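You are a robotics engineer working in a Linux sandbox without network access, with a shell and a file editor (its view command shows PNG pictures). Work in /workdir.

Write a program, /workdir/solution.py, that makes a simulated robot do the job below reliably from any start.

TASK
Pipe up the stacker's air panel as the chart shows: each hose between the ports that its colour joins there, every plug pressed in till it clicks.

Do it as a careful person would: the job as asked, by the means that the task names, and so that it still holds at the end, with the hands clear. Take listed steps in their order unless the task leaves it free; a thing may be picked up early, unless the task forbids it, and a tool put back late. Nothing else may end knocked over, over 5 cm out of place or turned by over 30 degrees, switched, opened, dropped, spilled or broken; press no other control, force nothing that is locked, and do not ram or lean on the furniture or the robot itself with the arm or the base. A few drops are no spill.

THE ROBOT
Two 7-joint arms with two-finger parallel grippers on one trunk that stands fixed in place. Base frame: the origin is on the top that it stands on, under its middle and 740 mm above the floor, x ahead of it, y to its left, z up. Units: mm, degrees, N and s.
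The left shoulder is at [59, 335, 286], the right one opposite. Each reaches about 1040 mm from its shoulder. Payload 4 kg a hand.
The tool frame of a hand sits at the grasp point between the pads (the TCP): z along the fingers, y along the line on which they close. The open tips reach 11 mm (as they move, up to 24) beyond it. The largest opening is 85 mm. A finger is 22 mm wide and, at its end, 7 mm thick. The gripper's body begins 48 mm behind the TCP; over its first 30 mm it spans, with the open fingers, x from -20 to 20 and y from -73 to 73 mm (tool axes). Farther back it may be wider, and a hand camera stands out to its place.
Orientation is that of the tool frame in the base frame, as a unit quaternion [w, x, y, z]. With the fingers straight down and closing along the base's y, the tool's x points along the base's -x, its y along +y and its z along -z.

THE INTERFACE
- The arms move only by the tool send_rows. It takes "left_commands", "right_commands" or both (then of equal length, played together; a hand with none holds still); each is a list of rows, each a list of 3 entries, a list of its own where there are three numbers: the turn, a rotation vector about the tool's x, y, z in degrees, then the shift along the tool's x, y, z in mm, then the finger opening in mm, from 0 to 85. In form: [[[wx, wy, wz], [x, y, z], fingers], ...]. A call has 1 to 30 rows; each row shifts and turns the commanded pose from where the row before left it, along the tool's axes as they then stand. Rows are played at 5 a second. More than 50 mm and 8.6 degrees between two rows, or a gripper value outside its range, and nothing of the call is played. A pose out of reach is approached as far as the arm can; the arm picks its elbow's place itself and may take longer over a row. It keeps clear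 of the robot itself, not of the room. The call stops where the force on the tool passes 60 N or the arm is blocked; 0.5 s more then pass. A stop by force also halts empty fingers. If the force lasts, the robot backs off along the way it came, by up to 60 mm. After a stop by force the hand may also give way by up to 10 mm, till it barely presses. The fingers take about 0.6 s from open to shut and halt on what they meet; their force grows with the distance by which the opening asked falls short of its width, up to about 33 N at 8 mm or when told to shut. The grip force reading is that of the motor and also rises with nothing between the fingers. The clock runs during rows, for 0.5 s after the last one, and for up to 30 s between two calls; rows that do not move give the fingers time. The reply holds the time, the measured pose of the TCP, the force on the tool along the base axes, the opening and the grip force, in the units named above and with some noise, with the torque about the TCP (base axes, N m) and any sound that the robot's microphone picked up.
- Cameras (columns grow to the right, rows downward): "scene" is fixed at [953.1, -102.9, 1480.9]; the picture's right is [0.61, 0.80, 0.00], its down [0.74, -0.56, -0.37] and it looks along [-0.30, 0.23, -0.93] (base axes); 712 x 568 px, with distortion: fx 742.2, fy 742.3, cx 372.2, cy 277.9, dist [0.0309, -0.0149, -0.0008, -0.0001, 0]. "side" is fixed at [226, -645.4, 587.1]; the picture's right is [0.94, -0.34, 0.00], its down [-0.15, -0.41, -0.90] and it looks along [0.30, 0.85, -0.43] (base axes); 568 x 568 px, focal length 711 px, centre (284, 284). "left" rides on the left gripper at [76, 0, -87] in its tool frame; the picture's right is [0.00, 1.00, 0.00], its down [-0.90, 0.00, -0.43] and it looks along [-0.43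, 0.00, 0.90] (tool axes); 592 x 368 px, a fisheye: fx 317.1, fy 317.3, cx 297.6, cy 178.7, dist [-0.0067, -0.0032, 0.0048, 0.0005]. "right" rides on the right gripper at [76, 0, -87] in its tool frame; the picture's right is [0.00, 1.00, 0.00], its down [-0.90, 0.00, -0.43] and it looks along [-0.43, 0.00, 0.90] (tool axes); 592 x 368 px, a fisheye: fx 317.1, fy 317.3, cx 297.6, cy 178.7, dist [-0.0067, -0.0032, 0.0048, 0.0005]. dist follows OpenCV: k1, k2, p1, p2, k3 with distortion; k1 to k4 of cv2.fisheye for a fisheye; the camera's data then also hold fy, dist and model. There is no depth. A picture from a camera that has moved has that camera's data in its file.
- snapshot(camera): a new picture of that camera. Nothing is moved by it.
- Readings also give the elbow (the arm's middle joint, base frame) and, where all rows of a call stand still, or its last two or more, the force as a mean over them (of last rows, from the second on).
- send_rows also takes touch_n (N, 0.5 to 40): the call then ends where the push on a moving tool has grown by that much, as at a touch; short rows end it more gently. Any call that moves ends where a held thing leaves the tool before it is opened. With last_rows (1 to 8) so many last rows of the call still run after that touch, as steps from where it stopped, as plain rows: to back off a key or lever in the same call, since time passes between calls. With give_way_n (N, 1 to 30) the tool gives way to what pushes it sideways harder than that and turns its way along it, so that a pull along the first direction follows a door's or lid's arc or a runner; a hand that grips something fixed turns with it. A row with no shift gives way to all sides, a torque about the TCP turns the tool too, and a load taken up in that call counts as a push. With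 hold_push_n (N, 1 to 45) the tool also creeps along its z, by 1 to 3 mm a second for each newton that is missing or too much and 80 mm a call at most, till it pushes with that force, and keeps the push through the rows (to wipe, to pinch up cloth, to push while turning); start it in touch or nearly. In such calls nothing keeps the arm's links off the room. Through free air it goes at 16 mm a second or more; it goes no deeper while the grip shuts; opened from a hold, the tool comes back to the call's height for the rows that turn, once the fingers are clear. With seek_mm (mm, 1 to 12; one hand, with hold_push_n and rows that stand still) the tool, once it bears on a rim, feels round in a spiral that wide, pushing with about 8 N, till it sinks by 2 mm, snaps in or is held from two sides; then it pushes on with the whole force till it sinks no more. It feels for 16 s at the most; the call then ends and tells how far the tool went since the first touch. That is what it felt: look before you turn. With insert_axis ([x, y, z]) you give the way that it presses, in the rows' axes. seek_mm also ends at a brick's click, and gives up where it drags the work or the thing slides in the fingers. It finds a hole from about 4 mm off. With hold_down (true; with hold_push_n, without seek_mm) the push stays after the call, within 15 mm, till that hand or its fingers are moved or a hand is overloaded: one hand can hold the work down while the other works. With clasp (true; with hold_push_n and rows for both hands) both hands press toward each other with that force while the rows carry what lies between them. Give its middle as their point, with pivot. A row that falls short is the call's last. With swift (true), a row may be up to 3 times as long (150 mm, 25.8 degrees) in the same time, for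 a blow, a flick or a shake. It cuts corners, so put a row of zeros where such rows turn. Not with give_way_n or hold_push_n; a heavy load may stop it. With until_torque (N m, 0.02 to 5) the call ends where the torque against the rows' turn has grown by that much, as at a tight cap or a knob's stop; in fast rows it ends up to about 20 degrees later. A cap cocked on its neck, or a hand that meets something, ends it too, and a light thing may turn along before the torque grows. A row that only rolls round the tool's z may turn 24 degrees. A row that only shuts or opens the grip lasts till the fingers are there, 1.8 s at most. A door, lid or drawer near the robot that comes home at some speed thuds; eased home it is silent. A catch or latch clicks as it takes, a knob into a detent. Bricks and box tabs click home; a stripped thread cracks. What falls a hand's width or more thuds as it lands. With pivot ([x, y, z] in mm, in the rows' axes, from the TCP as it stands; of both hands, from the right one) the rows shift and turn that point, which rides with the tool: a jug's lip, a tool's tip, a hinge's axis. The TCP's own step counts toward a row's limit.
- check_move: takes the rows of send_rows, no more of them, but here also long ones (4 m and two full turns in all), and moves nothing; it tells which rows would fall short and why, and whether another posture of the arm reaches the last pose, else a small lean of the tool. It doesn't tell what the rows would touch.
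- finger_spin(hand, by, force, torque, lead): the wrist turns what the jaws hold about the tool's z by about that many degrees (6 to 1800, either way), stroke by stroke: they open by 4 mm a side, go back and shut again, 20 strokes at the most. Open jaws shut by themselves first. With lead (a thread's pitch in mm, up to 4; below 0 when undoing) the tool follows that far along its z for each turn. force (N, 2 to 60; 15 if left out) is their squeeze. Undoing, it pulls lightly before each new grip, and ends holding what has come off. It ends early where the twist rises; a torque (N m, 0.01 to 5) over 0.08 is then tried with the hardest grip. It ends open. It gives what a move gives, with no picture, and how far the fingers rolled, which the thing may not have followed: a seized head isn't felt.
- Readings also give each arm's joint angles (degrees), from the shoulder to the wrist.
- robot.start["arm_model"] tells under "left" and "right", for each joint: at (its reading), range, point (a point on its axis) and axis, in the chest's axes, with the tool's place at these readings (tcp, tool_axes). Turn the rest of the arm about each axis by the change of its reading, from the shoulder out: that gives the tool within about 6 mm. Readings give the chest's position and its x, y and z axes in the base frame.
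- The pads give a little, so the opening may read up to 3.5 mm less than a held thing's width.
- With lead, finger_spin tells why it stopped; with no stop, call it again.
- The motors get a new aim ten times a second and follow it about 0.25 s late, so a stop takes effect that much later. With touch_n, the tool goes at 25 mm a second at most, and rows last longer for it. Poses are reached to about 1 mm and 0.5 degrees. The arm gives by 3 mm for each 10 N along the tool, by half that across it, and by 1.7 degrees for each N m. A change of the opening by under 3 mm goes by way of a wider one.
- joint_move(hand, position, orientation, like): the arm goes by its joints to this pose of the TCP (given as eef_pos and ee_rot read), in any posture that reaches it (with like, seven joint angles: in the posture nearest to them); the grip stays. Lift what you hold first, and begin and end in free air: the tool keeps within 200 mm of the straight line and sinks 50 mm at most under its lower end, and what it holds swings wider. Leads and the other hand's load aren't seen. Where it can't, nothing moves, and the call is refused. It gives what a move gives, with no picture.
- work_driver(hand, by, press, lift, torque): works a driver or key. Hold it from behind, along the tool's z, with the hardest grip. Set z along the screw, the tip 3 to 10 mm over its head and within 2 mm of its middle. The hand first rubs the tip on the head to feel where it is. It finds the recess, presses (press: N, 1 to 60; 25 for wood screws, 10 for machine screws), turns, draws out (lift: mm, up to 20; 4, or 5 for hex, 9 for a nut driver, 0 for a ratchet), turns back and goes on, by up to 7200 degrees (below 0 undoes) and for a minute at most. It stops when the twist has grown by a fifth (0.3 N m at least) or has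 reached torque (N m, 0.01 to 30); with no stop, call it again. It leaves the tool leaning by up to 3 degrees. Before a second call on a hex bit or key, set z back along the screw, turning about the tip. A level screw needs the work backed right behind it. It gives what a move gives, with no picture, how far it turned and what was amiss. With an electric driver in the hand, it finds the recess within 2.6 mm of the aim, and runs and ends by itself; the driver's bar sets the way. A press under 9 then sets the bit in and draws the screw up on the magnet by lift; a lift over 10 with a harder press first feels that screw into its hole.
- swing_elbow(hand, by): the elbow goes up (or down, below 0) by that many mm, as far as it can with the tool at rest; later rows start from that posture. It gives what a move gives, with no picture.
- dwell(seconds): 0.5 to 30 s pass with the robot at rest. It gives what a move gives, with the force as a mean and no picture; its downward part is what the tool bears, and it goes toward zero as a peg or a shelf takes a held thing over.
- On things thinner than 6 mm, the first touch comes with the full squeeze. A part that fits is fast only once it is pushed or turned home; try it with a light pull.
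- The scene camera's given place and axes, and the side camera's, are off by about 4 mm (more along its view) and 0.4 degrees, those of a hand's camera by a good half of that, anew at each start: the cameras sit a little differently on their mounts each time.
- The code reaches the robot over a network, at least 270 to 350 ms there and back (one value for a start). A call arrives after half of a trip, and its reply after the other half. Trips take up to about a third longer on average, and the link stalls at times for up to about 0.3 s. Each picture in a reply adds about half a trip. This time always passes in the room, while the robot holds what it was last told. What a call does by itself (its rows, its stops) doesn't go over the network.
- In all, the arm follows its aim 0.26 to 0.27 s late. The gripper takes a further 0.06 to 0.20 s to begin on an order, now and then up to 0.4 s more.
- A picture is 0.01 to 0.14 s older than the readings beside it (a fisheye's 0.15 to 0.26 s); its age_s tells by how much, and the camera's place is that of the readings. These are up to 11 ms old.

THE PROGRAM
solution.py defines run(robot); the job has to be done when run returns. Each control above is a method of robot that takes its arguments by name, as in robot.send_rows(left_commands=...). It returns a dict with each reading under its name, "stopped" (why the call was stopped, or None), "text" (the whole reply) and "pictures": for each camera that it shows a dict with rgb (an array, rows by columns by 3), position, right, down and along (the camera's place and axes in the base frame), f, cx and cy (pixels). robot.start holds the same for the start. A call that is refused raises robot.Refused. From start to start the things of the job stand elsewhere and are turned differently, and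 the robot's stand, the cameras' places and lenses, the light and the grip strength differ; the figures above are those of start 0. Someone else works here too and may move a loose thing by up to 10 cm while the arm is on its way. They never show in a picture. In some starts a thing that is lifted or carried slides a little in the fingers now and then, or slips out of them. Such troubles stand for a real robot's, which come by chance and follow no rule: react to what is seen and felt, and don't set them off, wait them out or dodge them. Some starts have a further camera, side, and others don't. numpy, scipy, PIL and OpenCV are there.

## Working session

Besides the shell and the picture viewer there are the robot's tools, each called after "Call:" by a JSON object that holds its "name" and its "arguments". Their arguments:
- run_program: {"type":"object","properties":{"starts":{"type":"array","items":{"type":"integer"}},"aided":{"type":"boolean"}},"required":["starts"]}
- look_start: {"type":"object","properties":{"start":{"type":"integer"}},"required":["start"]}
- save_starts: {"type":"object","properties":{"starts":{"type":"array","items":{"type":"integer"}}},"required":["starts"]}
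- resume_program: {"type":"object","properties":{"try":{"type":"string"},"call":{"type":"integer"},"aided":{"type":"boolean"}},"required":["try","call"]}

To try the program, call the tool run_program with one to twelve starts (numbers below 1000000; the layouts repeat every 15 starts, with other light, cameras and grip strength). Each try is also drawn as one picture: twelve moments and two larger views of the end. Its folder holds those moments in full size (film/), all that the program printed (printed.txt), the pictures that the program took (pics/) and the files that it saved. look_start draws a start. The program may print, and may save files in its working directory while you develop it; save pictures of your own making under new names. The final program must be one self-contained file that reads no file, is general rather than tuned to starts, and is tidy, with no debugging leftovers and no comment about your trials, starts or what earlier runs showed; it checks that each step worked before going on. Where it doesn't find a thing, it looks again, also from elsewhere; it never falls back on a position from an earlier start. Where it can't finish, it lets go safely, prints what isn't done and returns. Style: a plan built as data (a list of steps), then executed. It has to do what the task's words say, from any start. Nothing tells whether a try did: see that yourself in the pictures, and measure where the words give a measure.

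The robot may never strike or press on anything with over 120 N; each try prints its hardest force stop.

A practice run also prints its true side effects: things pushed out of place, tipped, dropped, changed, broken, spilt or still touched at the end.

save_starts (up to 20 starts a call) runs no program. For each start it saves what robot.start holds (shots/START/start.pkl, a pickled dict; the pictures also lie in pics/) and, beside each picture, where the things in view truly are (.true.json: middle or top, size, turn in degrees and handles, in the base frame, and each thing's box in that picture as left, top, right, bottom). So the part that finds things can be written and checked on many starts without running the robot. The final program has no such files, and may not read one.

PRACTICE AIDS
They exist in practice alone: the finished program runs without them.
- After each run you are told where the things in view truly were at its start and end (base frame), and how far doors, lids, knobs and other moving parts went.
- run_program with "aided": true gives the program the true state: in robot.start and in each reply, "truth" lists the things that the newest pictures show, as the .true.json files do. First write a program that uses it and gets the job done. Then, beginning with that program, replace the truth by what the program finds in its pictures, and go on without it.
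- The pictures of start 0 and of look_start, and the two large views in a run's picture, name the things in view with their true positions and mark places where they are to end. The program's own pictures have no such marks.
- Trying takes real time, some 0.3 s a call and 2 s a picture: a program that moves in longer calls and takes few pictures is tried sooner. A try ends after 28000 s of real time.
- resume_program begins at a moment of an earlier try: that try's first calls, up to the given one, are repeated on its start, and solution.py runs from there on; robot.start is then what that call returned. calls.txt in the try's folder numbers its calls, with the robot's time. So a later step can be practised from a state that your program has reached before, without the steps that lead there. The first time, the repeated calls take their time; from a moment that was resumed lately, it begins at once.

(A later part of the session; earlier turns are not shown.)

View /workdir/dev/m1.png

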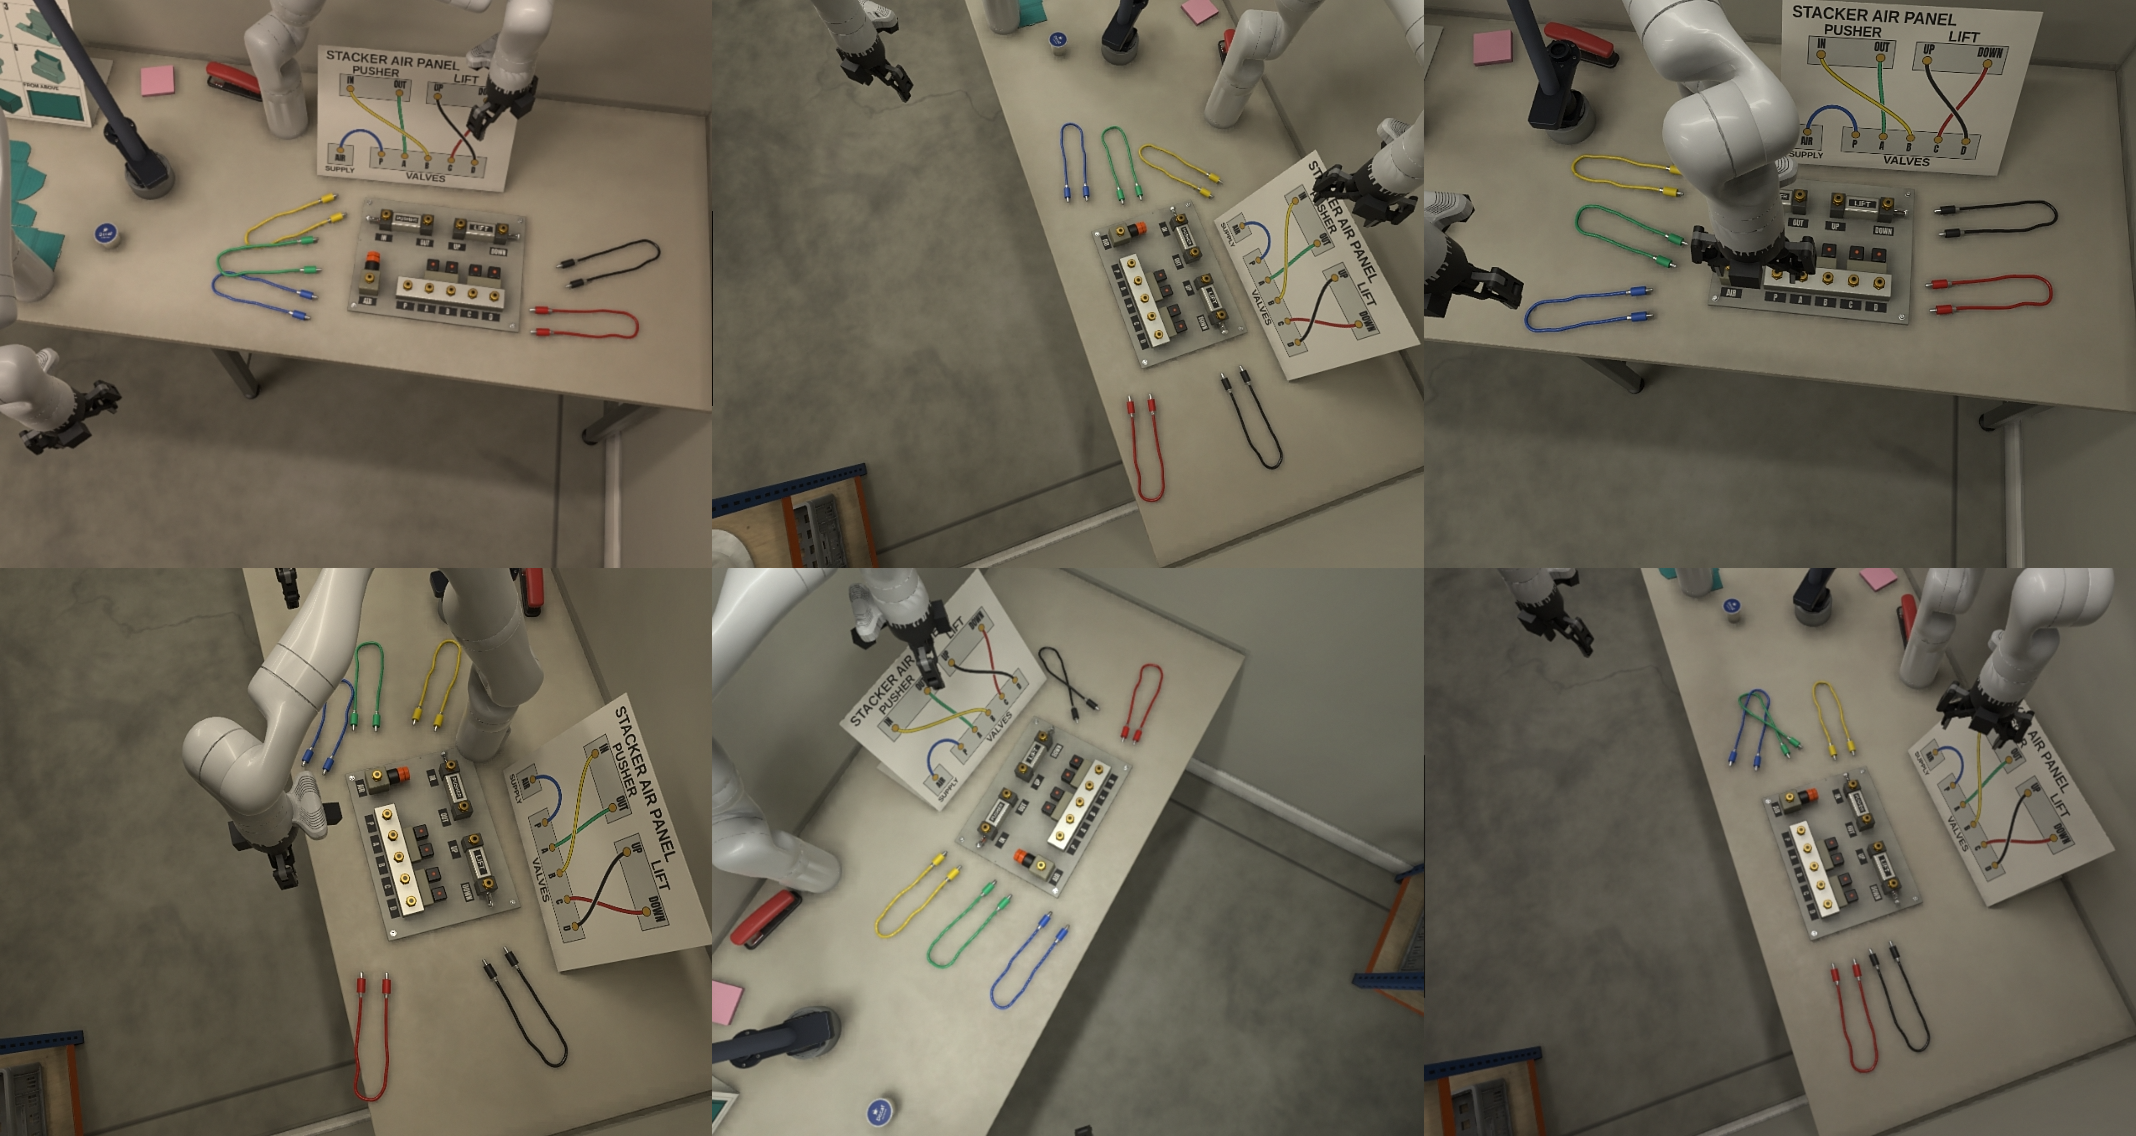

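View /workdir/dev/m2.png

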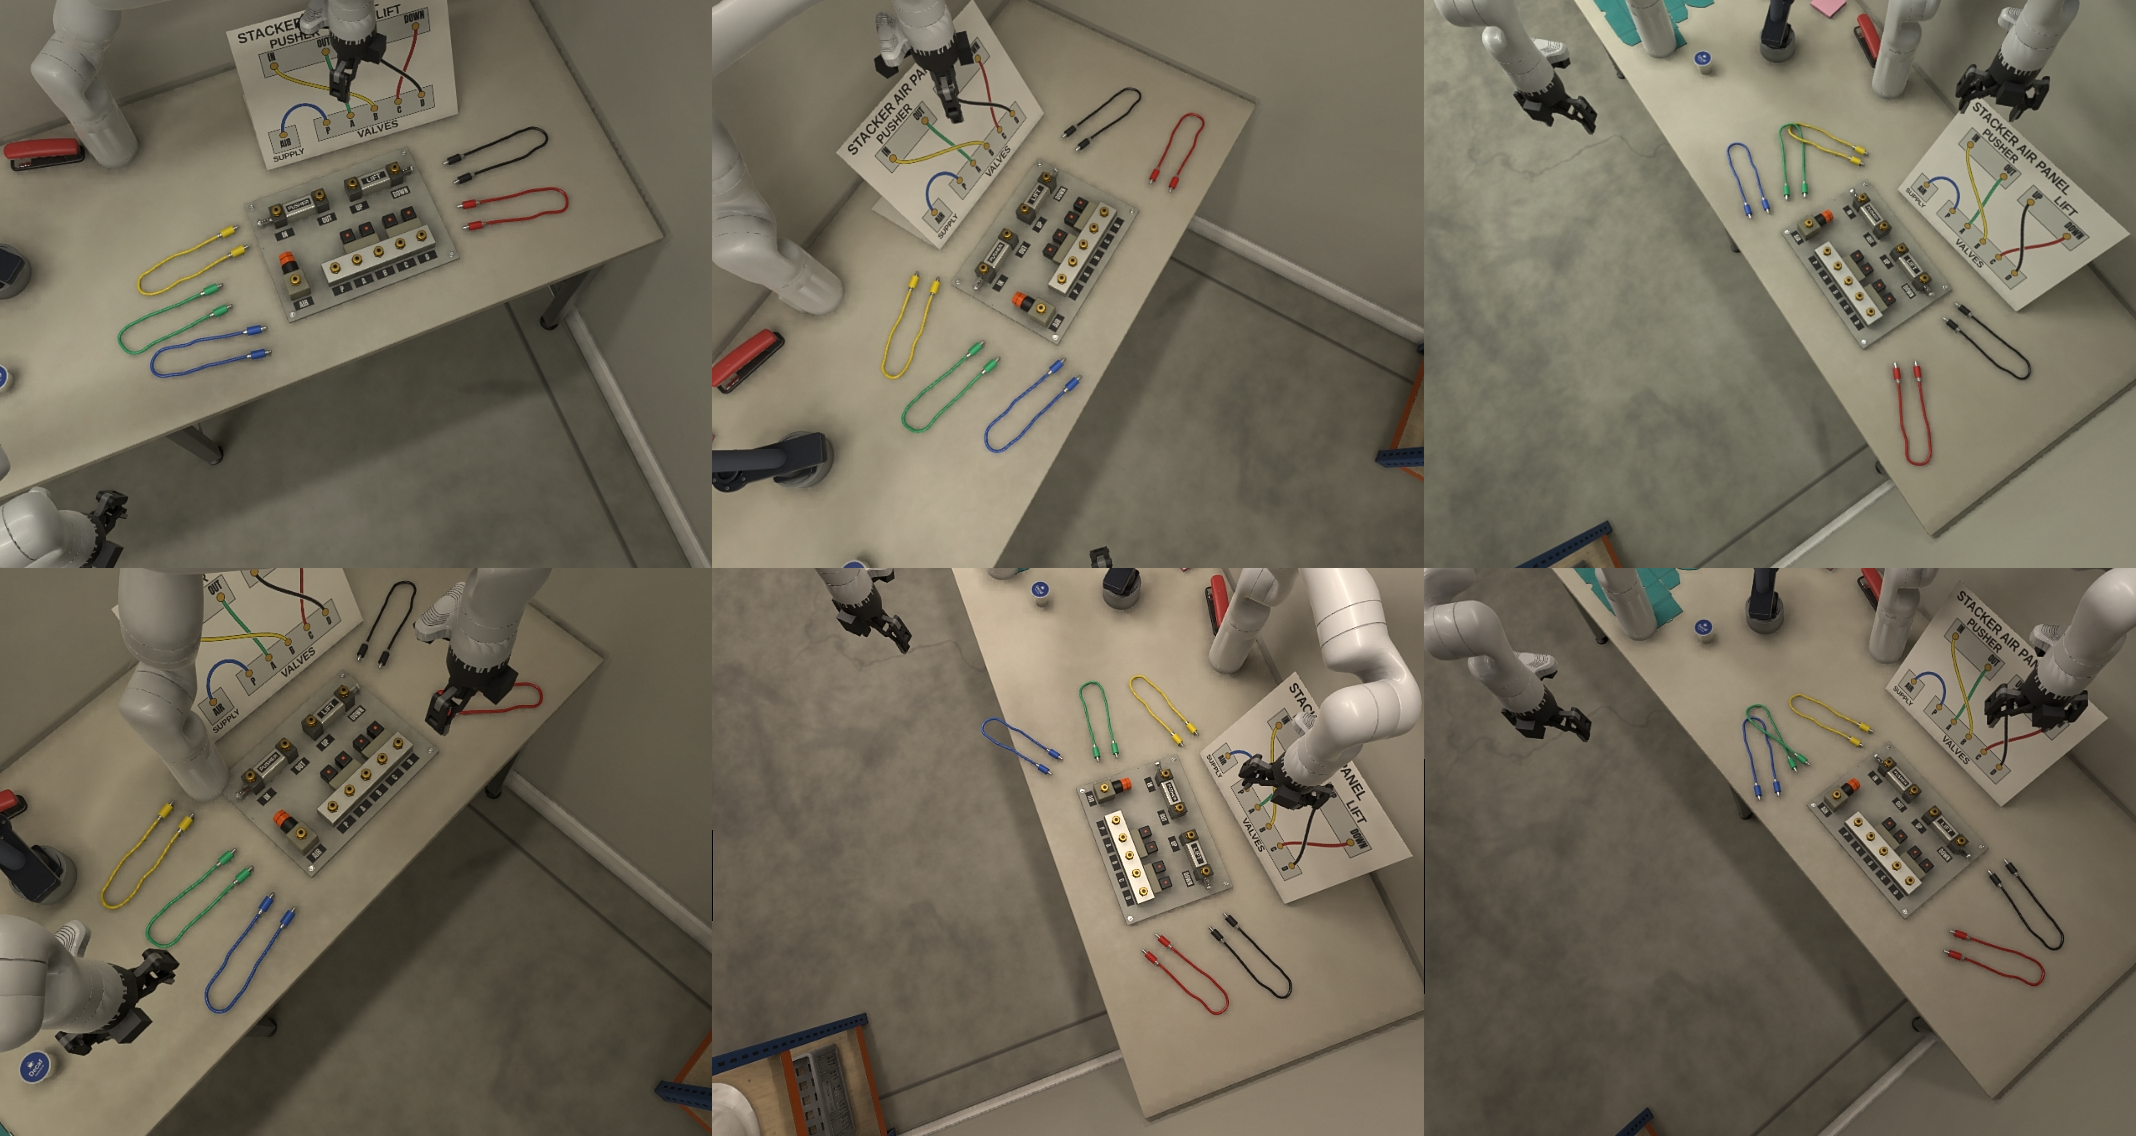

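View /workdir/dev/m3.png

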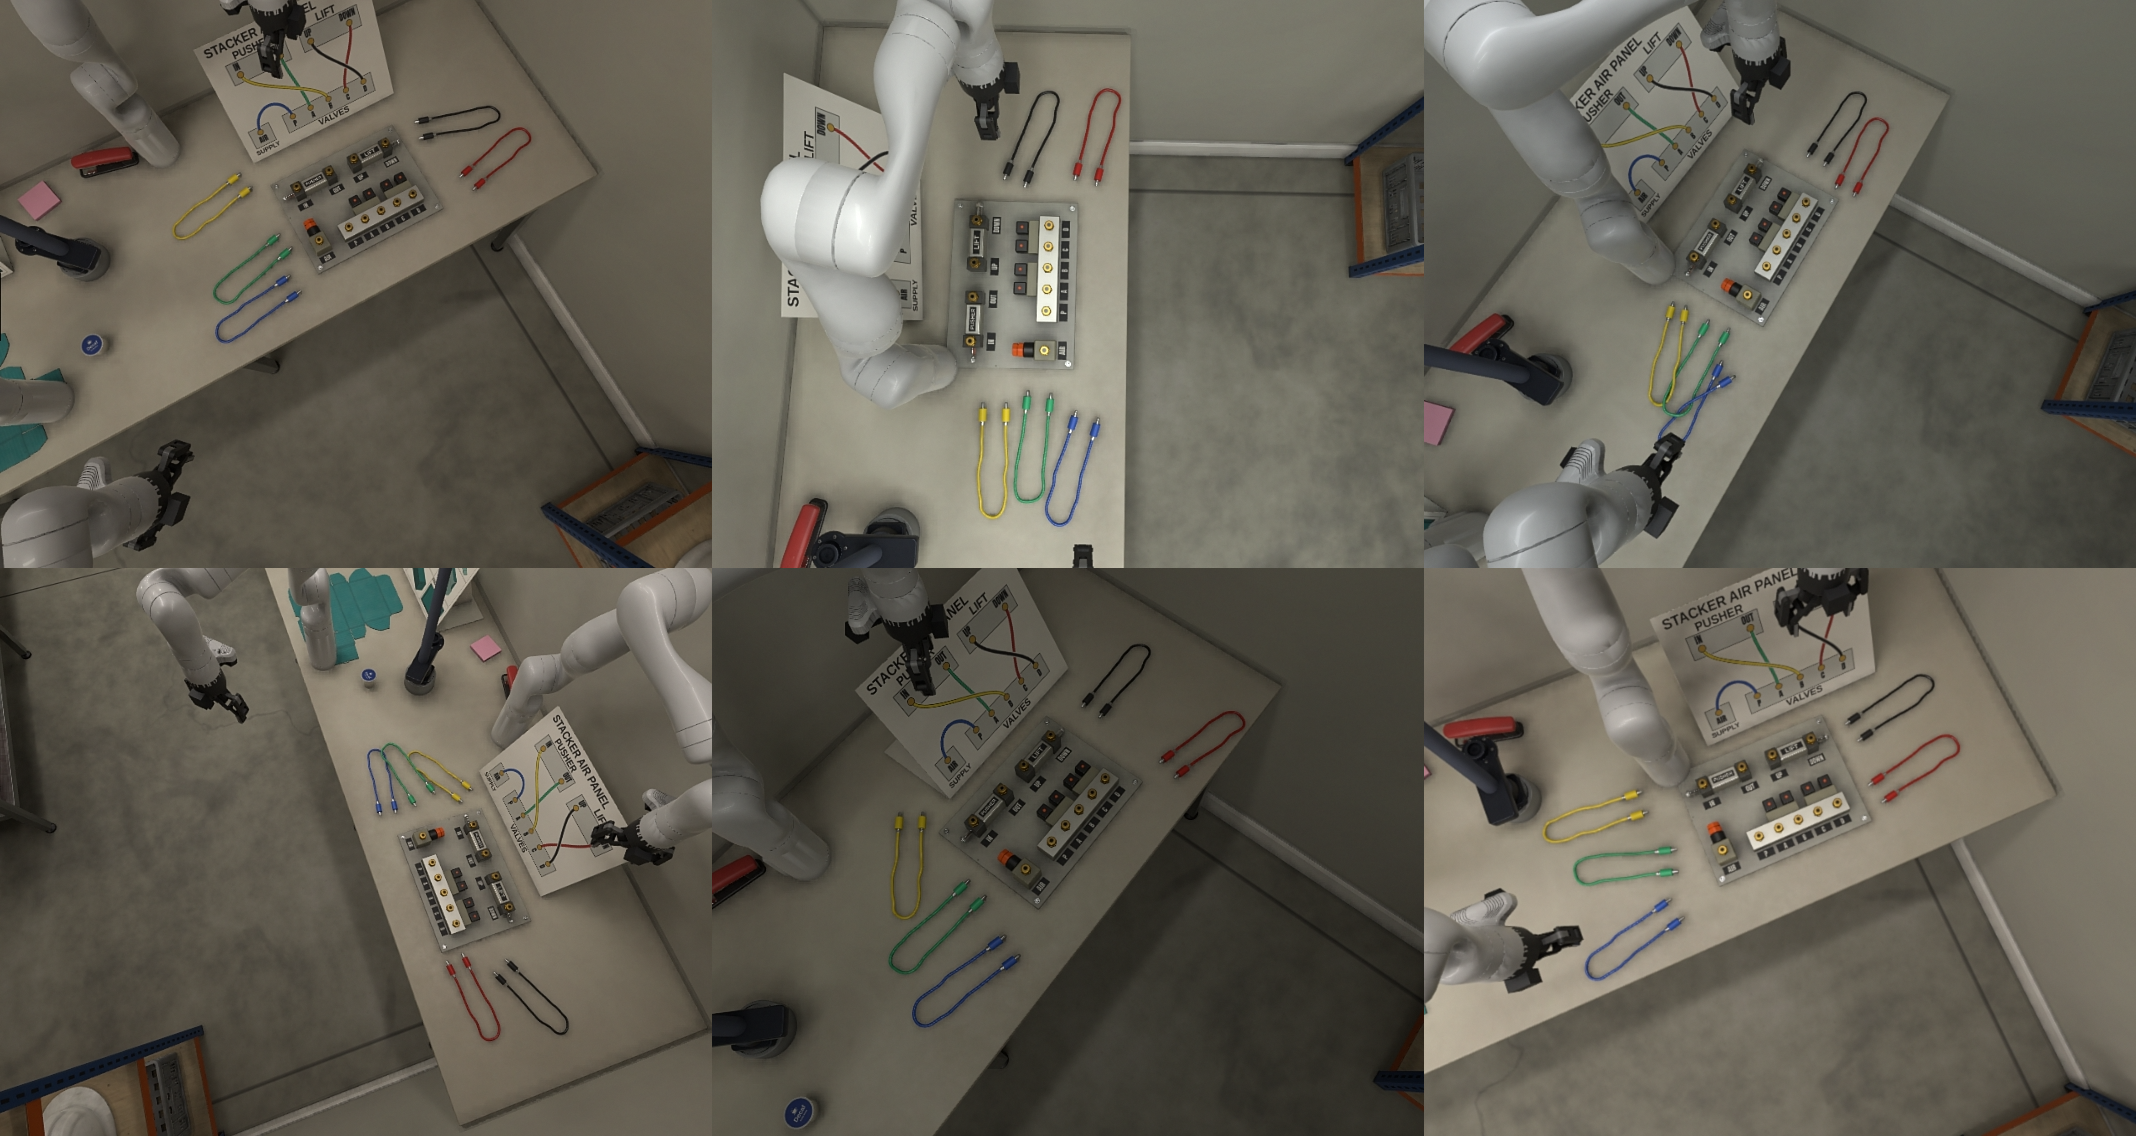

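```bash
cd /workdir; cat > dev/tab.py <<'E'
import json, pickle, glob, numpy as np
for s in range(20):
    st=pickle.load(open(f'shots/{s}/start.pkl','rb'))
    T={}
    for f in glob.glob(f'shots/{s}/pics/*.true.json'):
        for t in json.load(open(f))['things']:
            T[(t['name'],tuple(t['centre']))]=t
    print('start',s,list(st['pictures']),'L',st['left_eef_pos'],st['left_ee_rot'],'R',st['right_eef_pos'],'chest',st['chest position'], 'Lbase',st['arm_model']['left']['point'][0],'cam',st['pictures']['scene']['position'],st['pictures']['scene']['rgb'].shape, st['pictures']['scene']['f'], st['pictures']['left']['rgb'].shape,st['pictures']['left']['f'],st['pictures']['left'].get('model'))
    print('   ',' '.join(f"{t['name'][:3]}({t['centre'][0]:.0f},{t['centre'][1]:.0f},{t['centre'][2]:.0f}|{t['yaw']:.0f})" for t in T.values() if 'plug' in t['name'] or 'chart' in t['name']), set(t['name'] for t in T.values() if 'hose' not in t['name']))
E
python3 dev/tab.py
```

```text
start 0 ['scene', 'right', 'left', 'side'] L [466.4, 565.1, 281.1] [0.0, 0.0, 1.0, 0.0] R [499.0, -335.3, 281.0] chest [-0.2, 0.3, 285.7] Lbase [60.0, 330.0, -128.3] cam [ 953.1 -102.9 1480.9] (568, 712, 3) 742.2 (368, 592, 3) 317.1 fisheye
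    blu(466,79,8|126) blu(438,117,8|126) gre(396,157,8|145) gre(335,192,9|152) yel(329,275,8|166) yel(278,288,8|164) red(798,456,8|141) red(761,486,8|141) bla(762,585,8|161) bla(717,601,8|161) hos(289,521,133|47) set()
start 1 ['scene', 'right', 'left', 'side'] L [404.0, 596.6, 358.9] [0.0, 0.0, 1.0, 0.0] R [498.9, -335.4, 244.1] chest [-0.3, 0.6, 285.8] Lbase [60.0, 330.0, -128.3] cam [ 915.7  329.3 1173.6] (568, 712, 3) 495.1 (368, 592, 3) 317.1 fisheye
    blu(452,66,8|120) blu(428,108,8|120) gre(397,190,8|129) gre(366,228,8|129) yel(293,382,8|174) yel(246,387,8|174) red(857,429,8|122) red(831,470,8|122) bla(712,605,8|137) bla(677,637,8|138) hos(430,646,133|46) set()
start 2 ['scene', 'right', 'left', 'side'] L [395.7, 446.6, 330.8] [0.0, 0.0, 1.0, 0.0] R [452.6, 81.0, 281.8] chest [-0.1, 0.0, 285.7] Lbase [60.0, 330.0, -128.3] cam [ 666.5  527.2 1061.5] (568, 712, 3) 615.8 (368, 592, 3) 317.1 fisheye
    blu(385,217,8|-167) blu(338,206,8|-167) gre(278,241,8|163) gre(232,256,8|163) yel(135,229,8|175) yel(87,233,8|175) red(317,748,8|-169) red(269,738,8|-169) bla(166,760,8|-168) bla(119,750,8|-168) {'decaf pod'}
start 3 ['scene', 'right', 'left', 'side'] L [482.6, 535.1, 271.8] [0.0, 0.0, 1.0, 0.0] R [374.2, 38.5, 241.0] chest [0.1, 0.1, 285.7] Lbase [60.0, 330.0, -128.3] cam [ 400.9  787.8 1095.5] (568, 712, 3) 560.0 (368, 592, 3) 317.1 fisheye
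    blu(418,274,8|142) blu(380,304,8|142) gre(301,216,8|162) gre(256,231,8|162) yel(168,239,8|148) yel(127,264,8|148) red(420,754,8|164) red(374,768,8|164) bla(177,790,8|-165) bla(131,777,8|-165) {'decaf pod'}
start 4 ['scene', 'right', 'left', 'side'] L [452.9, 542.2, 338.6] [0.0, 0.0, 1.0, 0.0] R [498.9, -334.6, 244.2] chest [-0.2, 0.4, 286.0] Lbase [60.0, 330.0, -128.3] cam [ 562.9  -55.4 1164.5] (568, 712, 3) 525.6 (368, 592, 3) 317.1 fisheye
    blu(542,51,8|127) blu(513,90,8|127) gre(437,152,8|122) gre(411,193,8|122) yel(344,247,8|121) yel(320,288,8|121) red(811,467,8|-32) red(836,450,8|-39) bla(758,561,8|34) bla(710,546,9|-4) hos(447,603,133|39) set()
start 5 ['scene', 'right', 'left', 'side'] L [392.9, 488.7, 344.9] [0.0, 0.0, 1.0, 0.0] R [499.0, -334.8, 244.3] chest [-0.1, 0.4, 285.9] Lbase [60.0, 330.0, -128.3] cam [ 942.1  418.6 1138.2] (568, 712, 3) 505.3 (368, 592, 3) 317.1 fisheye
    blu(488,15,8|103) blu(472,75,8|109) gre(413,124,8|-39) gre(383,136,9|-10) yel(363,231,8|131) yel(332,267,8|131) red(845,461,8|127) red(816,499,8|128) bla(779,523,8|136) bla(744,556,8|136) hos(349,615,133|48) set()
start 6 ['scene', 'right', 'left', 'side'] L [522.0, 521.6, 272.6] [0.0, 0.0, 1.0, 0.0] R [499.1, -334.6, 244.4] chest [-0.0, 0.4, 285.9] Lbase [60.0, 330.0, -128.3] cam [ 867.5 -203.2 1455.1] (568, 712, 3) 785.9 (368, 592, 3) 317.1 fisheye
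    blu(526,51,8|125) blu(499,90,8|125) gre(421,100,8|139) gre(385,131,8|139) yel(397,224,8|142) yel(359,254,8|142) red(806,457,8|125) red(778,496,8|125) bla(750,548,8|138) bla(714,580,8|138) hos(464,619,133|42) set()
start 7 ['scene', 'right', 'left', 'side'] L [440.4, 499.1, 318.3] [0.0, 0.0, 1.0, 0.0] R [499.0, -335.0, 244.5] chest [-0.1, 0.3, 285.7] Lbase [60.0, 330.0, -128.3] cam [ 502.9 -167.1 1115.5] (568, 712, 3) 548.4 (368, 592, 3) 317.1 fisheye
    blu(527,9,8|118) blu(505,52,8|118) gre(376,88,8|119) gre(353,130,8|119) yel(294,284,8|151) yel(252,307,8|150) red(864,391,8|140) red(827,422,8|140) bla(690,546,8|118) bla(668,588,8|118) hos(404,581,133|43) set()
start 8 ['scene', 'right', 'left', 'side'] L [372.0, 502.6, 356.1] [0.0, 0.0, 1.0, 0.0] R [498.9, -334.8, 244.1] chest [-0.2, 0.5, 285.7] Lbase [60.0, 330.0, -128.3] cam [1000.5  260.4 1132.6] (568, 712, 3) 478.9 (368, 592, 3) 317.1 fisheye
    blu(515,36,8|120) blu(491,78,8|120) gre(442,121,8|105) gre(426,166,8|104) yel(316,284,8|166) yel(283,291,8|162) red(842,468,8|107) red(829,514,8|107) bla(702,578,8|149) bla(661,603,8|150) hos(433,626,133|51) set()
start 9 ['scene', 'right', 'left', 'side'] L [406.5, 620.2, 322.5] [0.0, 0.0, 1.0, 0.001] R [375.4, 26.5, 281.0] chest [0.1, -0.1, 285.7] Lbase [60.0, 330.0, -128.3] cam [ 621.8  195.3 1085.8] (568, 712, 3) 599.2 (368, 592, 3) 317.1 fisheye
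    blu(372,250,8|-169) blu(325,240,8|-169) gre(256,248,8|178) gre(208,250,8|178) yel(102,243,8|-170) yel(55,235,8|-170) red(308,759,8|142) red(270,789,8|142) bla(126,765,8|-159) bla(82,748,8|-159) {'decaf pod'}
start 10 ['scene', 'right', 'left', 'side'] L [494.9, 506.2, 299.2] [0.0, 0.0, 1.0, 0.0] R [499.0, -334.9, 244.2] chest [-0.2, 0.2, 285.8] Lbase [60.0, 330.0, -128.3] cam [ 892.1  314.4 1162.1] (568, 712, 3) 484.2 (368, 592, 3) 317.1 fisheye
    blu(543,37,8|172) blu(495,43,8|172) gre(448,137,8|127) gre(419,175,8|127) yel(327,307,8|154) yel(284,328,8|153) red(847,459,8|165) red(800,472,8|165) bla(734,578,8|158) bla(690,596,8|158) hos(393,594,133|51) set()
start 11 ['scene', 'right', 'left', 'side'] L [451.3, 525.5, 368.7] [0.0, 0.0, 1.0, 0.0] R [499.2, -335.4, 244.4] chest [-0.2, 0.6, 285.6] Lbase [60.0, 330.0, -128.3] cam [ 912.6  182.4 1174.7] (568, 712, 3) 502.3 (368, 592, 3) 317.1 fisheye
    blu(496,43,8|108) blu(482,89,8|108) gre(416,120,10|-60) gre(400,143,8|-34) yel(339,272,8|154) yel(297,293,8|156) red(837,531,8|166) red(791,543,8|167) bla(652,621,8|129) bla(622,658,8|129) hos(258,553,133|46) set()
start 12 ['scene', 'right', 'left', 'side'] L [408.2, 474.3, 326.9] [0.001, 0.0, 1.0, 0.001] R [498.8, -334.9, 327.1] chest [-0.2, 0.2, 286.0] Lbase [60.0, 330.0, -128.3] cam [ 766.3 -108.  1159. ] (568, 712, 3) 483.3 (368, 592, 3) 317.1 fisheye
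    blu(510,59,8|142) blu(473,89,8|141) gre(457,156,8|148) gre(416,182,8|148) yel(306,283,8|147) yel(266,309,8|147) red(876,471,8|149) red(835,496,8|149) bla(713,565,8|119) bla(690,606,8|120) hos(378,582,133|46) set()
start 13 ['scene', 'right', 'left', 'side'] L [206.5, 781.2, 266.9] [0.0, 0.0, 1.0, 0.0] R [374.5, 37.4, 329.0] chest [0.1, -0.0, 285.7] Lbase [60.0, 330.0, -128.3] cam [ 370.4  372.9 1138.3] (568, 712, 3) 532.9 (368, 592, 3) 317.1 fisheye
    blu(397,213,8|164) blu(351,226,8|164) gre(301,260,8|175) gre(254,264,8|175) yel(212,239,8|-179) yel(164,238,8|-179) red(393,752,8|167) red(346,762,8|167) bla(239,743,8|160) bla(193,759,8|160) hos(-86,629,133|95) set()
start 14 ['scene', 'right', 'left', 'side'] L [169.2, 662.6, 309.5] [0.0, 0.0, 1.0, 0.0] R [374.4, 36.6, 353.6] chest [-0.1, 0.1, 285.7] Lbase [60.0, 330.0, -128.3] cam [ 473.6  240.9 1073.9] (568, 712, 3) 471.8 (368, 592, 3) 317.1 fisheye
    blu(312,199,8|-175) blu(342,187,9|151) gre(287,268,8|-178) gre(236,261,8|-177) yel(181,264,8|-156) yel(149,256,8|-163) red(375,736,8|-175) red(327,732,8|-175) bla(275,770,8|178) bla(228,772,8|178) hos(-101,610,133|86) set()
start 15 ['scene', 'right', 'left', 'side'] L [421.1, 642.7, 281.5] [0.0, 0.0, 1.0, 0.0] R [498.9, -335.5, 281.2] chest [-0.5, 0.4, 285.8] Lbase [60.0, 330.0, -128.3] cam [ 893.2  260.4 1193.4] (568, 712, 3) 417.4 (368, 592, 3) 317.1 fisheye
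    blu(466,79,8|126) blu(438,117,8|126) gre(396,157,8|145) gre(335,192,9|152) yel(329,275,8|166) yel(278,288,8|164) red(798,456,8|141) red(761,486,8|141) bla(762,585,8|161) bla(717,601,8|161) hos(289,521,133|47) set()
start 16 ['scene', 'right', 'left', 'side'] L [387.1, 516.8, 330.6] [0.0, 0.0, 1.0, 0.0] R [499.2, -335.5, 244.4] chest [-0.4, 0.3, 285.8] Lbase [60.0, 330.0, -128.3] cam [ 562.9 -139.6 1154. ] (568, 712, 3) 595.1 (368, 592, 3) 317.1 fisheye
    blu(452,66,8|120) blu(428,108,8|120) gre(397,190,8|129) gre(366,228,8|129) yel(293,382,8|174) yel(246,387,8|174) red(857,429,8|122) red(831,470,8|122) bla(712,605,8|137) bla(677,637,8|138) hos(430,646,133|46) set()
start 17 ['scene', 'right', 'left', 'side'] L [62.2, 676.0, 343.3] [0.0, 0.0, 1.0, 0.0] R [371.9, 56.6, 241.0] chest [0.1, 0.1, 285.9] Lbase [60.0, 330.0, -128.3] cam [ 522.5  430.3 1114.8] (568, 712, 3) 520.7 (368, 592, 3) 317.1 fisheye
    blu(385,217,8|-167) blu(338,206,8|-167) gre(278,241,8|163) gre(232,256,8|163) yel(135,229,8|175) yel(87,233,8|175) red(317,748,8|-169) red(269,738,8|-169) bla(166,760,8|-168) bla(119,750,8|-168) hos(-54,632,133|92) set()
start 18 ['scene', 'right', 'left', 'side'] L [168.3, 662.4, 370.6] [0.0, 0.0, 1.0, 0.0] R [451.6, 86.7, 297.6] chest [0.2, 0.0, 285.6] Lbase [60.0, 330.0, -128.3] cam [ 503.8  690.2 1095. ] (568, 712, 3) 471.1 (368, 592, 3) 317.1 fisheye
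    blu(418,274,8|142) blu(380,304,8|142) gre(301,216,8|162) gre(256,231,8|162) yel(168,239,8|148) yel(127,264,8|148) red(420,754,8|164) red(374,768,8|164) bla(177,790,8|-165) bla(131,777,8|-165) hos(-56,621,133|86) set()
start 19 ['scene', 'right', 'left', 'side'] L [450.4, 576.7, 293.7] [0.0, 0.0, 1.0, 0.0] R [498.9, -334.7, 244.1] chest [-0.2, 0.5, 285.8] Lbase [60.0, 330.0, -128.3] cam [ 752.7   54.5 1180.2] (568, 712, 3) 607.9 (368, 592, 3) 317.1 fisheye
    blu(542,51,8|127) blu(513,90,8|127) gre(437,152,8|122) gre(411,193,8|122) yel(344,247,8|121) yel(320,288,8|121) red(811,467,8|-32) red(836,450,8|-39) bla(758,561,8|34) bla(710,546,9|-4) hos(447,603,133|39) set()
```

```bash
cd /workdir; python3 -c "
import cv2,numpy as np
a=cv2.imread('shots/0/pics/000_side.png')[180:540,60:420]
b=cv2.imread('shots/13/pics/000_scene.png')[180:540,150:510]
cv2.imwrite('dev/m1.png',cv2.resize(np.hstack([a,b]),None,fx=2.7,fy=2.7,interpolation=cv2.INTER_CUBIC))
"
```

```text
(no output)
```

View /workdir/dev/m1.png

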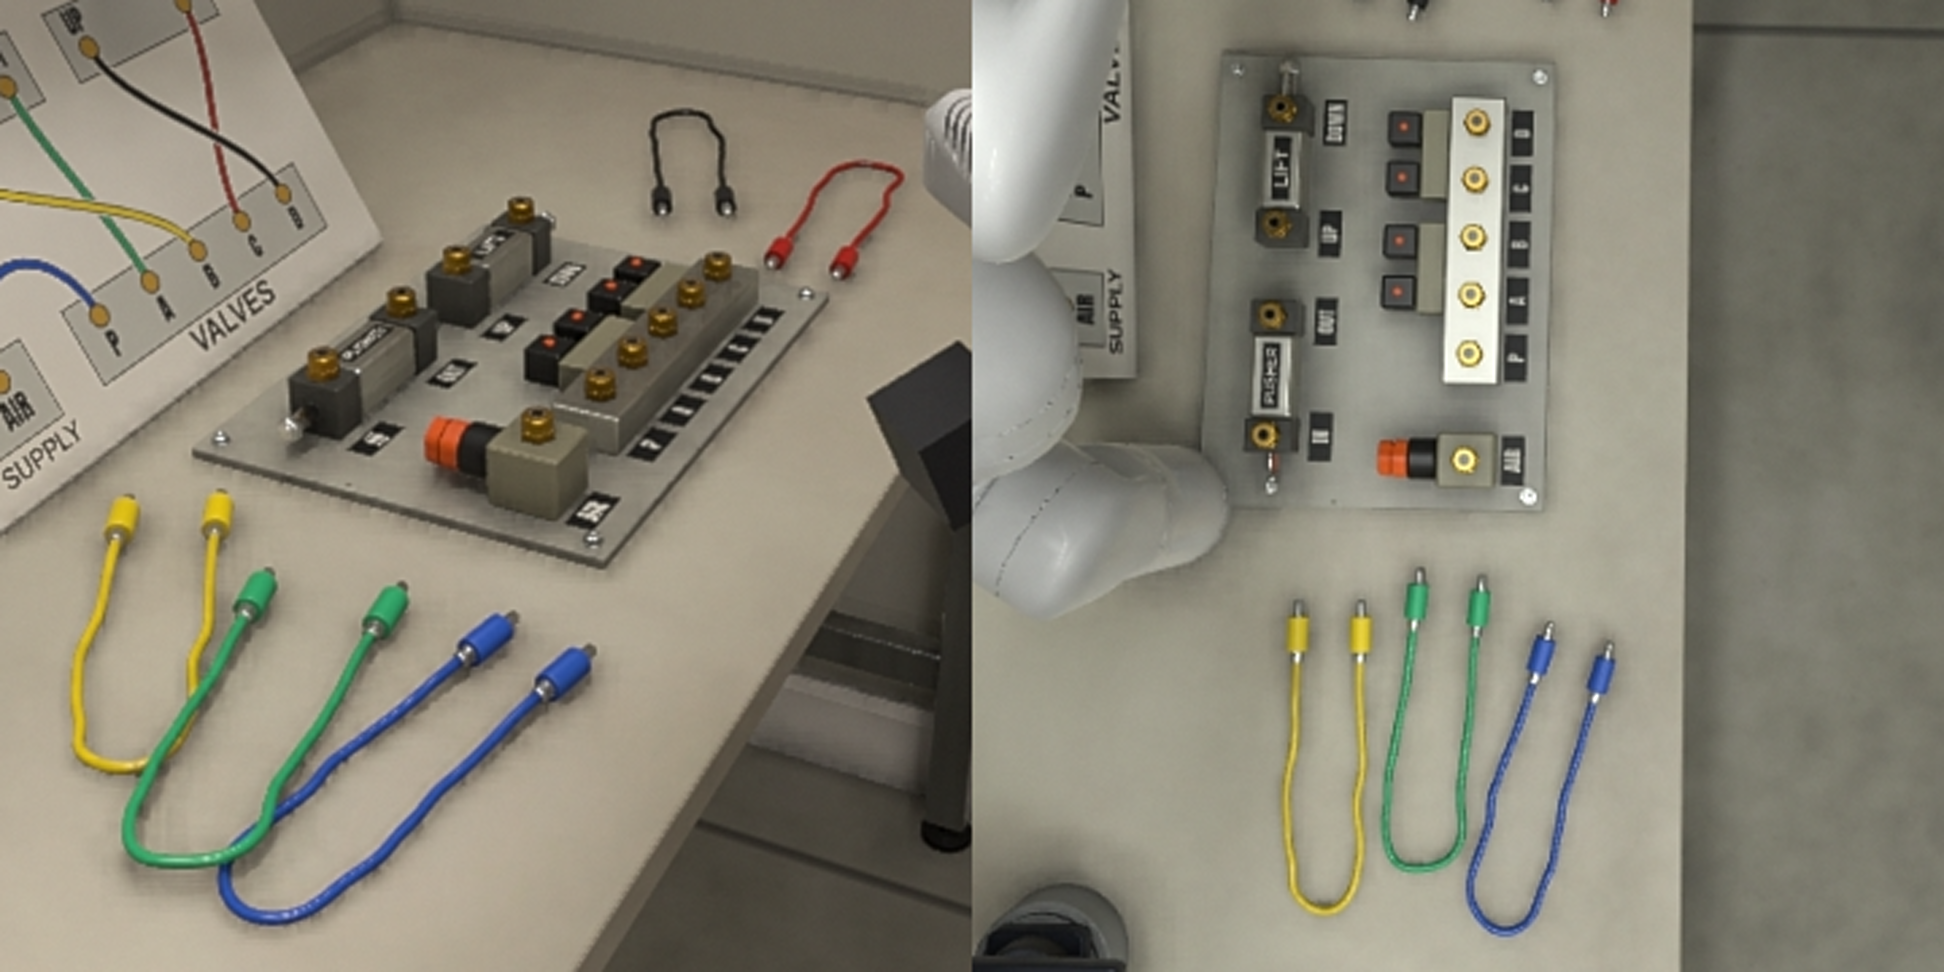

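```bash
cd /workdir; cat > dev/x0.py <<'E'
import numpy as np, cv2, time, pickle
from scipy.spatial.transform import Rotation as Rot
np.set_printoptions(precision=2, suppress=True, linewidth=160)
def q2R(q): return Rot.from_quat([q[1],q[2],q[3],q[0]]).as_matrix()
def R2q(R):
    x,y,z,w=Rot.from_matrix(R).as_quat(); return [w,x,y,z]
def unit(v): v=np.asarray(v,float); return v/np.linalg.norm(v)
def frame(z,x):
    z=unit(z); x=unit(np.asarray(x,float)-np.dot(x,z)*z); return np.column_stack([x,np.cross(z,x),z])
class B:
    def __init__(s,robot):
        s.r=robot; s.last=robot.start; s.grip={'left':85,'right':85}; s.log=[]
    def pose(s,h): return np.array(s.last[h+'_eef_pos']),q2R(s.last[h+'_ee_rot'])
    def call(s,name,**k):
        t=time.time(); r=getattr(s.r,name)(**k)
        if 'left_eef_pos' in r: s.last=r
        print(name,'real %.1f'%(time.time()-t),'t',r.get('time'),'stop',r.get('stopped'),list(r.get('pictures',{})))
        return r
    def go(s,h,P,R=None,grip=None,mm=40,deg=8,**k):
        p0,R0=s.pose(h)
        if R is None: R=R0
        if grip is not None: s.grip[h]=grip
        rv=Rot.from_matrix(R0.T@R).as_rotvec(degrees=True); P=np.asarray(P,float)
        n=int(max(1,np.ceil(np.linalg.norm(P-p0)/mm),np.ceil(np.linalg.norm(rv)/deg)))
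        rows=[]
        for i in range(n):
            Ri=R0@Rot.from_rotvec(rv*i/n,degrees=True).as_matrix()
            rows.append([(rv/n).tolist(),(Ri.T@(P-p0)/n).tolist(),s.grip[h]])
        for i in range(0,n,30):
            r=s.call('send_rows',**{h+'_commands':rows[i:i+30]},**k)
        p,Rr=s.pose(h)
        print('   err',p-P,'%.2f'%np.linalg.norm(Rot.from_matrix(Rr.T@R).as_rotvec(degrees=True)),'q',r[h+'_joint angles'],'F',r[h+'_contact_force'],'w',r[h+'_grip_width'])
        return r
    def snap(s,c,tag=''):
        r=s.call('snapshot',camera=c); s.log.append((tag,c,r['pictures'][c],{k:v for k,v in s.last.items() if k not in('pictures','arm_model')}))
        return r
    def save(s): pickle.dump(s.log,open('log.pkl','wb'))
E
cat > dev/e1.py <<'E'
def run(robot):
    b=B(robot)
    print([a for a in dir(robot) if not a.startswith('_')])
    D=frame([0,0,-1],[-1,0,0])
    r=b.go('left',[560,380,260],D); print(r['text']); print(r.keys())
    r=b.snap('left'); print(r['text']); print(r.keys())
    b.go('left',[560,380,150],D); b.snap('left')
    b.go('left',[540,330,120],frame([0,0,-1],[-1,-1,0])); b.snap('left')
    b.go('left',[620,440,120],frame([0,0,-1],[-1,-1,0])); b.snap('left')
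    b.go('left',[620,440,120],frame([0,0,-1],[1,-1,0])); b.snap('left')
    b.go('left',[540,330,120],frame([0,0,-1],[1,-1,0])); b.snap('left')
    b.go('left',[450,0,300],frame([0,0,-1],[-1,0,0]),grip=16); b.snap('side')
    r=b.call('check_move',right_commands=[[[0,0,0],[900,0,0],85]]); print(r)
    r=b.call('joint_move',hand='right',position=[450,-230,330],orientation=R2q(frame([0,1,-0.4],[0,0,1]))); print(r['text'])
    b.snap('right')
    b.go('left',[450,0,300],frame([0,0,-1],[0,1,0]),grip=16); b.snap('side'); b.snap('right')
    b.go('left',[450,0,300],frame([0,0,-1],[0,1,0]),grip=40); b.call('dwell',seconds=1); b.snap('side'); b.snap('right')
    b.save()
E
cat dev/x0.py dev/e1.py > solution.py
```

```text
(no output)
```

Call:
{"name": "run_program", "arguments": {"starts": [0], "aided": true}}

```text
start 0: the program ran to its end; ended at 41 s after 24 calls; force stops 0; side effects: none; picture: runs/002_start0/film.png
truly, at the start (base frame, mm): blue air hose middle [358.0, 30.0, 4.0]; blue hose plug middle [466.0, 79.0, 8.0], turned 126.0 degrees; blue hose plug middle [438.0, 117.0, 8.0], turned 126.0 degrees; green air hose middle [306.0, 76.0, 9.0]; green hose plug middle [396.0, 157.0, 8.0], turned 145.0 degrees; green hose plug middle [335.0, 192.0, 9.0], turned 152.0 degrees; yellow air hose middle [275.0, 169.0, 4.0]; yellow hose plug middle [329.0, 275.0, 8.0], turned 166.0 degrees; yellow hose plug middle [278.0, 288.0, 8.0], turned 164.0 degrees; red air hose middle [853.0, 561.0, 4.0]; red hose plug middle [798.0, 456.0, 8.0], turned 141.0 degrees; red hose plug middle [761.0, 486.0, 8.0], turned 141.0 degrees; black air hose middle [778.0, 703.0, 4.0]; black hose plug middle [762.0, 585.0, 8.0], turned 161.0 degrees; black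 hose plug middle [717.0, 601.0, 8.0], turned 161.0 degrees; hose chart middle [289.0, 521.0, 133.0], turned 47.0 degrees
truly, at the end (base frame, mm): blue air hose middle [358.0, 30.0, 4.0]; blue hose plug middle [466.0, 79.0, 8.0], turned 126.0 degrees; blue hose plug middle [438.0, 117.0, 8.0], turned 126.0 degrees; green air hose middle [306.0, 76.0, 9.0]; green hose plug middle [396.0, 157.0, 8.0], turned 145.0 degrees; green hose plug middle [335.0, 192.0, 9.0], turned 152.0 degrees; yellow air hose middle [275.0, 169.0, 4.0]; yellow hose plug middle [329.0, 275.0, 8.0], turned 166.0 degrees; yellow hose plug middle [278.0, 288.0, 8.0], turned 164.0 degrees; red air hose middle [853.0, 561.0, 4.0]; red hose plug middle [798.0, 456.0, 8.0], turned 141.0 degrees; red hose plug middle [761.0, 486.0, 8.0], turned 141.0 degrees; black air hose middle [778.0, 703.0, 4.0]; black hose plug middle [762.0, 585.0, 8.0], turned 161.0 degrees; black hose plug middle [717.0, 601.0, 8.0], turned 161.0 degrees
0]], 'top_z': 8.0}, {'name': 'yellow hose plug', 'centre': [329.0, 275.0, 8.0], 'size': [16.0, 16.0, 47.0], 'yaw': 166.0, 'tilt': 90, 'foot_top_z': [0.0, 16.0]}, {'name': 'yellow hose plug', 'centre': [278.0, 288.0, 8.0], 'size': [16.0, 16.0, 47.0], 'yaw': 164.0, 'tilt': 90, 'foot_top_z': [0.0, 16.0]}, {'name': 'red air hose', 'centre': [853.0, 561.0, 4.0], 'corners': [[812.0, 473.0, 8.0], [919.0, 609.0, 3.0], [892.0, 632.0, 3.0], [775.0, 503.0, 8.0]], 'top_z': 8.0}, {'name': 'red hose plug', 'centre': [798.0, 456.0, 8.0], 'size': [16.0, 16.0, 47.0], 'yaw': 141.0, 'tilt': 90, 'foot_top_z': [0.0, 16.0]}, {'name': 'red hose plug', 'centre': [761.0, 486.0, 8.0], 'size': [16.0, 16.0, 47.0], 'yaw': 141.0, 'tilt': 90, 'foot_top_z': [0.0, 16.0]}, {'name': 'black air hose', 'centre':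 [778.0, 703.0, 4.0], 'corners': [[769.0, 606.0, 8.0], [820.0, 777.0, 3.0], [784.0, 782.0, 3.0], [724.0, 622.0, 8.0]], 'top_z': 8.0}, {'name': 'black hose plug', 'centre': [762.0, 585.0, 8.0], 'size': [16.0, 16.0, 47.0], 'yaw': 161.0, 'tilt': 90, 'foot_top_z': [0.0, 16.0]}, {'name': 'black hose plug', 'centre': [717.0, 601.0, 8.0], 'size': [16.0, 16.0, 47.0], 'yaw': 161.0, 'tilt': 90, 'foot_top_z': [0.0, 16.0]}], 'pictures': {}}
joint_move real 8.1 t 31.3 stop None []
time: 31.3
left_eef_pos: [446.8, 0.2, 300.7]
left_ee_rot: [0.0, 0.001, 1.0, -0.002]
left_contact_force: [-1.1, -0.3, -1.3]
left_ft_torque: [0.02, 0.0, -0.01]
left_grip_width: 15.7
left_grip_force: 0.0
left_joint angles: [77.4, 58.1, 104.2, 72.5, -62.0, 110.9, -175.4]
left_elbow: [152.5, -18.4, 499.7]
right_eef_pos: [450.1, -231.1, 330.3]
right_ee_rot: [-0.397, 0.587, 0.584, 0.394]
right_contact_force: [-0.4, 0.6, 0.4]
right_ft_torque: [0.01, 0.0, -0.03]
right_grip_width: 85.3
right_grip_force: 0.1
right_joint angles: [110.7, -79.4, 73.3, 105.2, 19.6, 60.9, 59.6]
right_elbow: [214.0, -711.5, 370.4]
chest position: [0.1, -0.2, 285.7]
chest axes: [[1.0, 0.0, 0.0], [0.0, 1.0, 0.0], [0.0, 0.0, 1.0]]
snapshot real 2.4 t None stop None ['right']
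send_rows real 3.3 t 35.1 stop None []
   err [ 1.1 -0.  -1.6] 0.16 q [77.1, 47.0, 84.0, 71.7, -47.1, 98.2, -94.6] F [0.3, 0.6, 0.5] w 15.7
snapshot real 1.2 t None stop None ['side']
snapshot real 1.8 t None stop None ['right']
send_rows real 1.8 t 37.8 stop None []
   err [0.3 0.6 0.4] 0.41 q [77.2, 46.8, 84.1, 71.7, -46.8, 98.2, -94.3] F [-0.3, 1.0, -0.3] w 40.7
dwell real 2.1 t 39.6 stop None []
snapshot real 1.4 t None stop None ['side']
snapshot real 2.0 t None stop None ['right']
```

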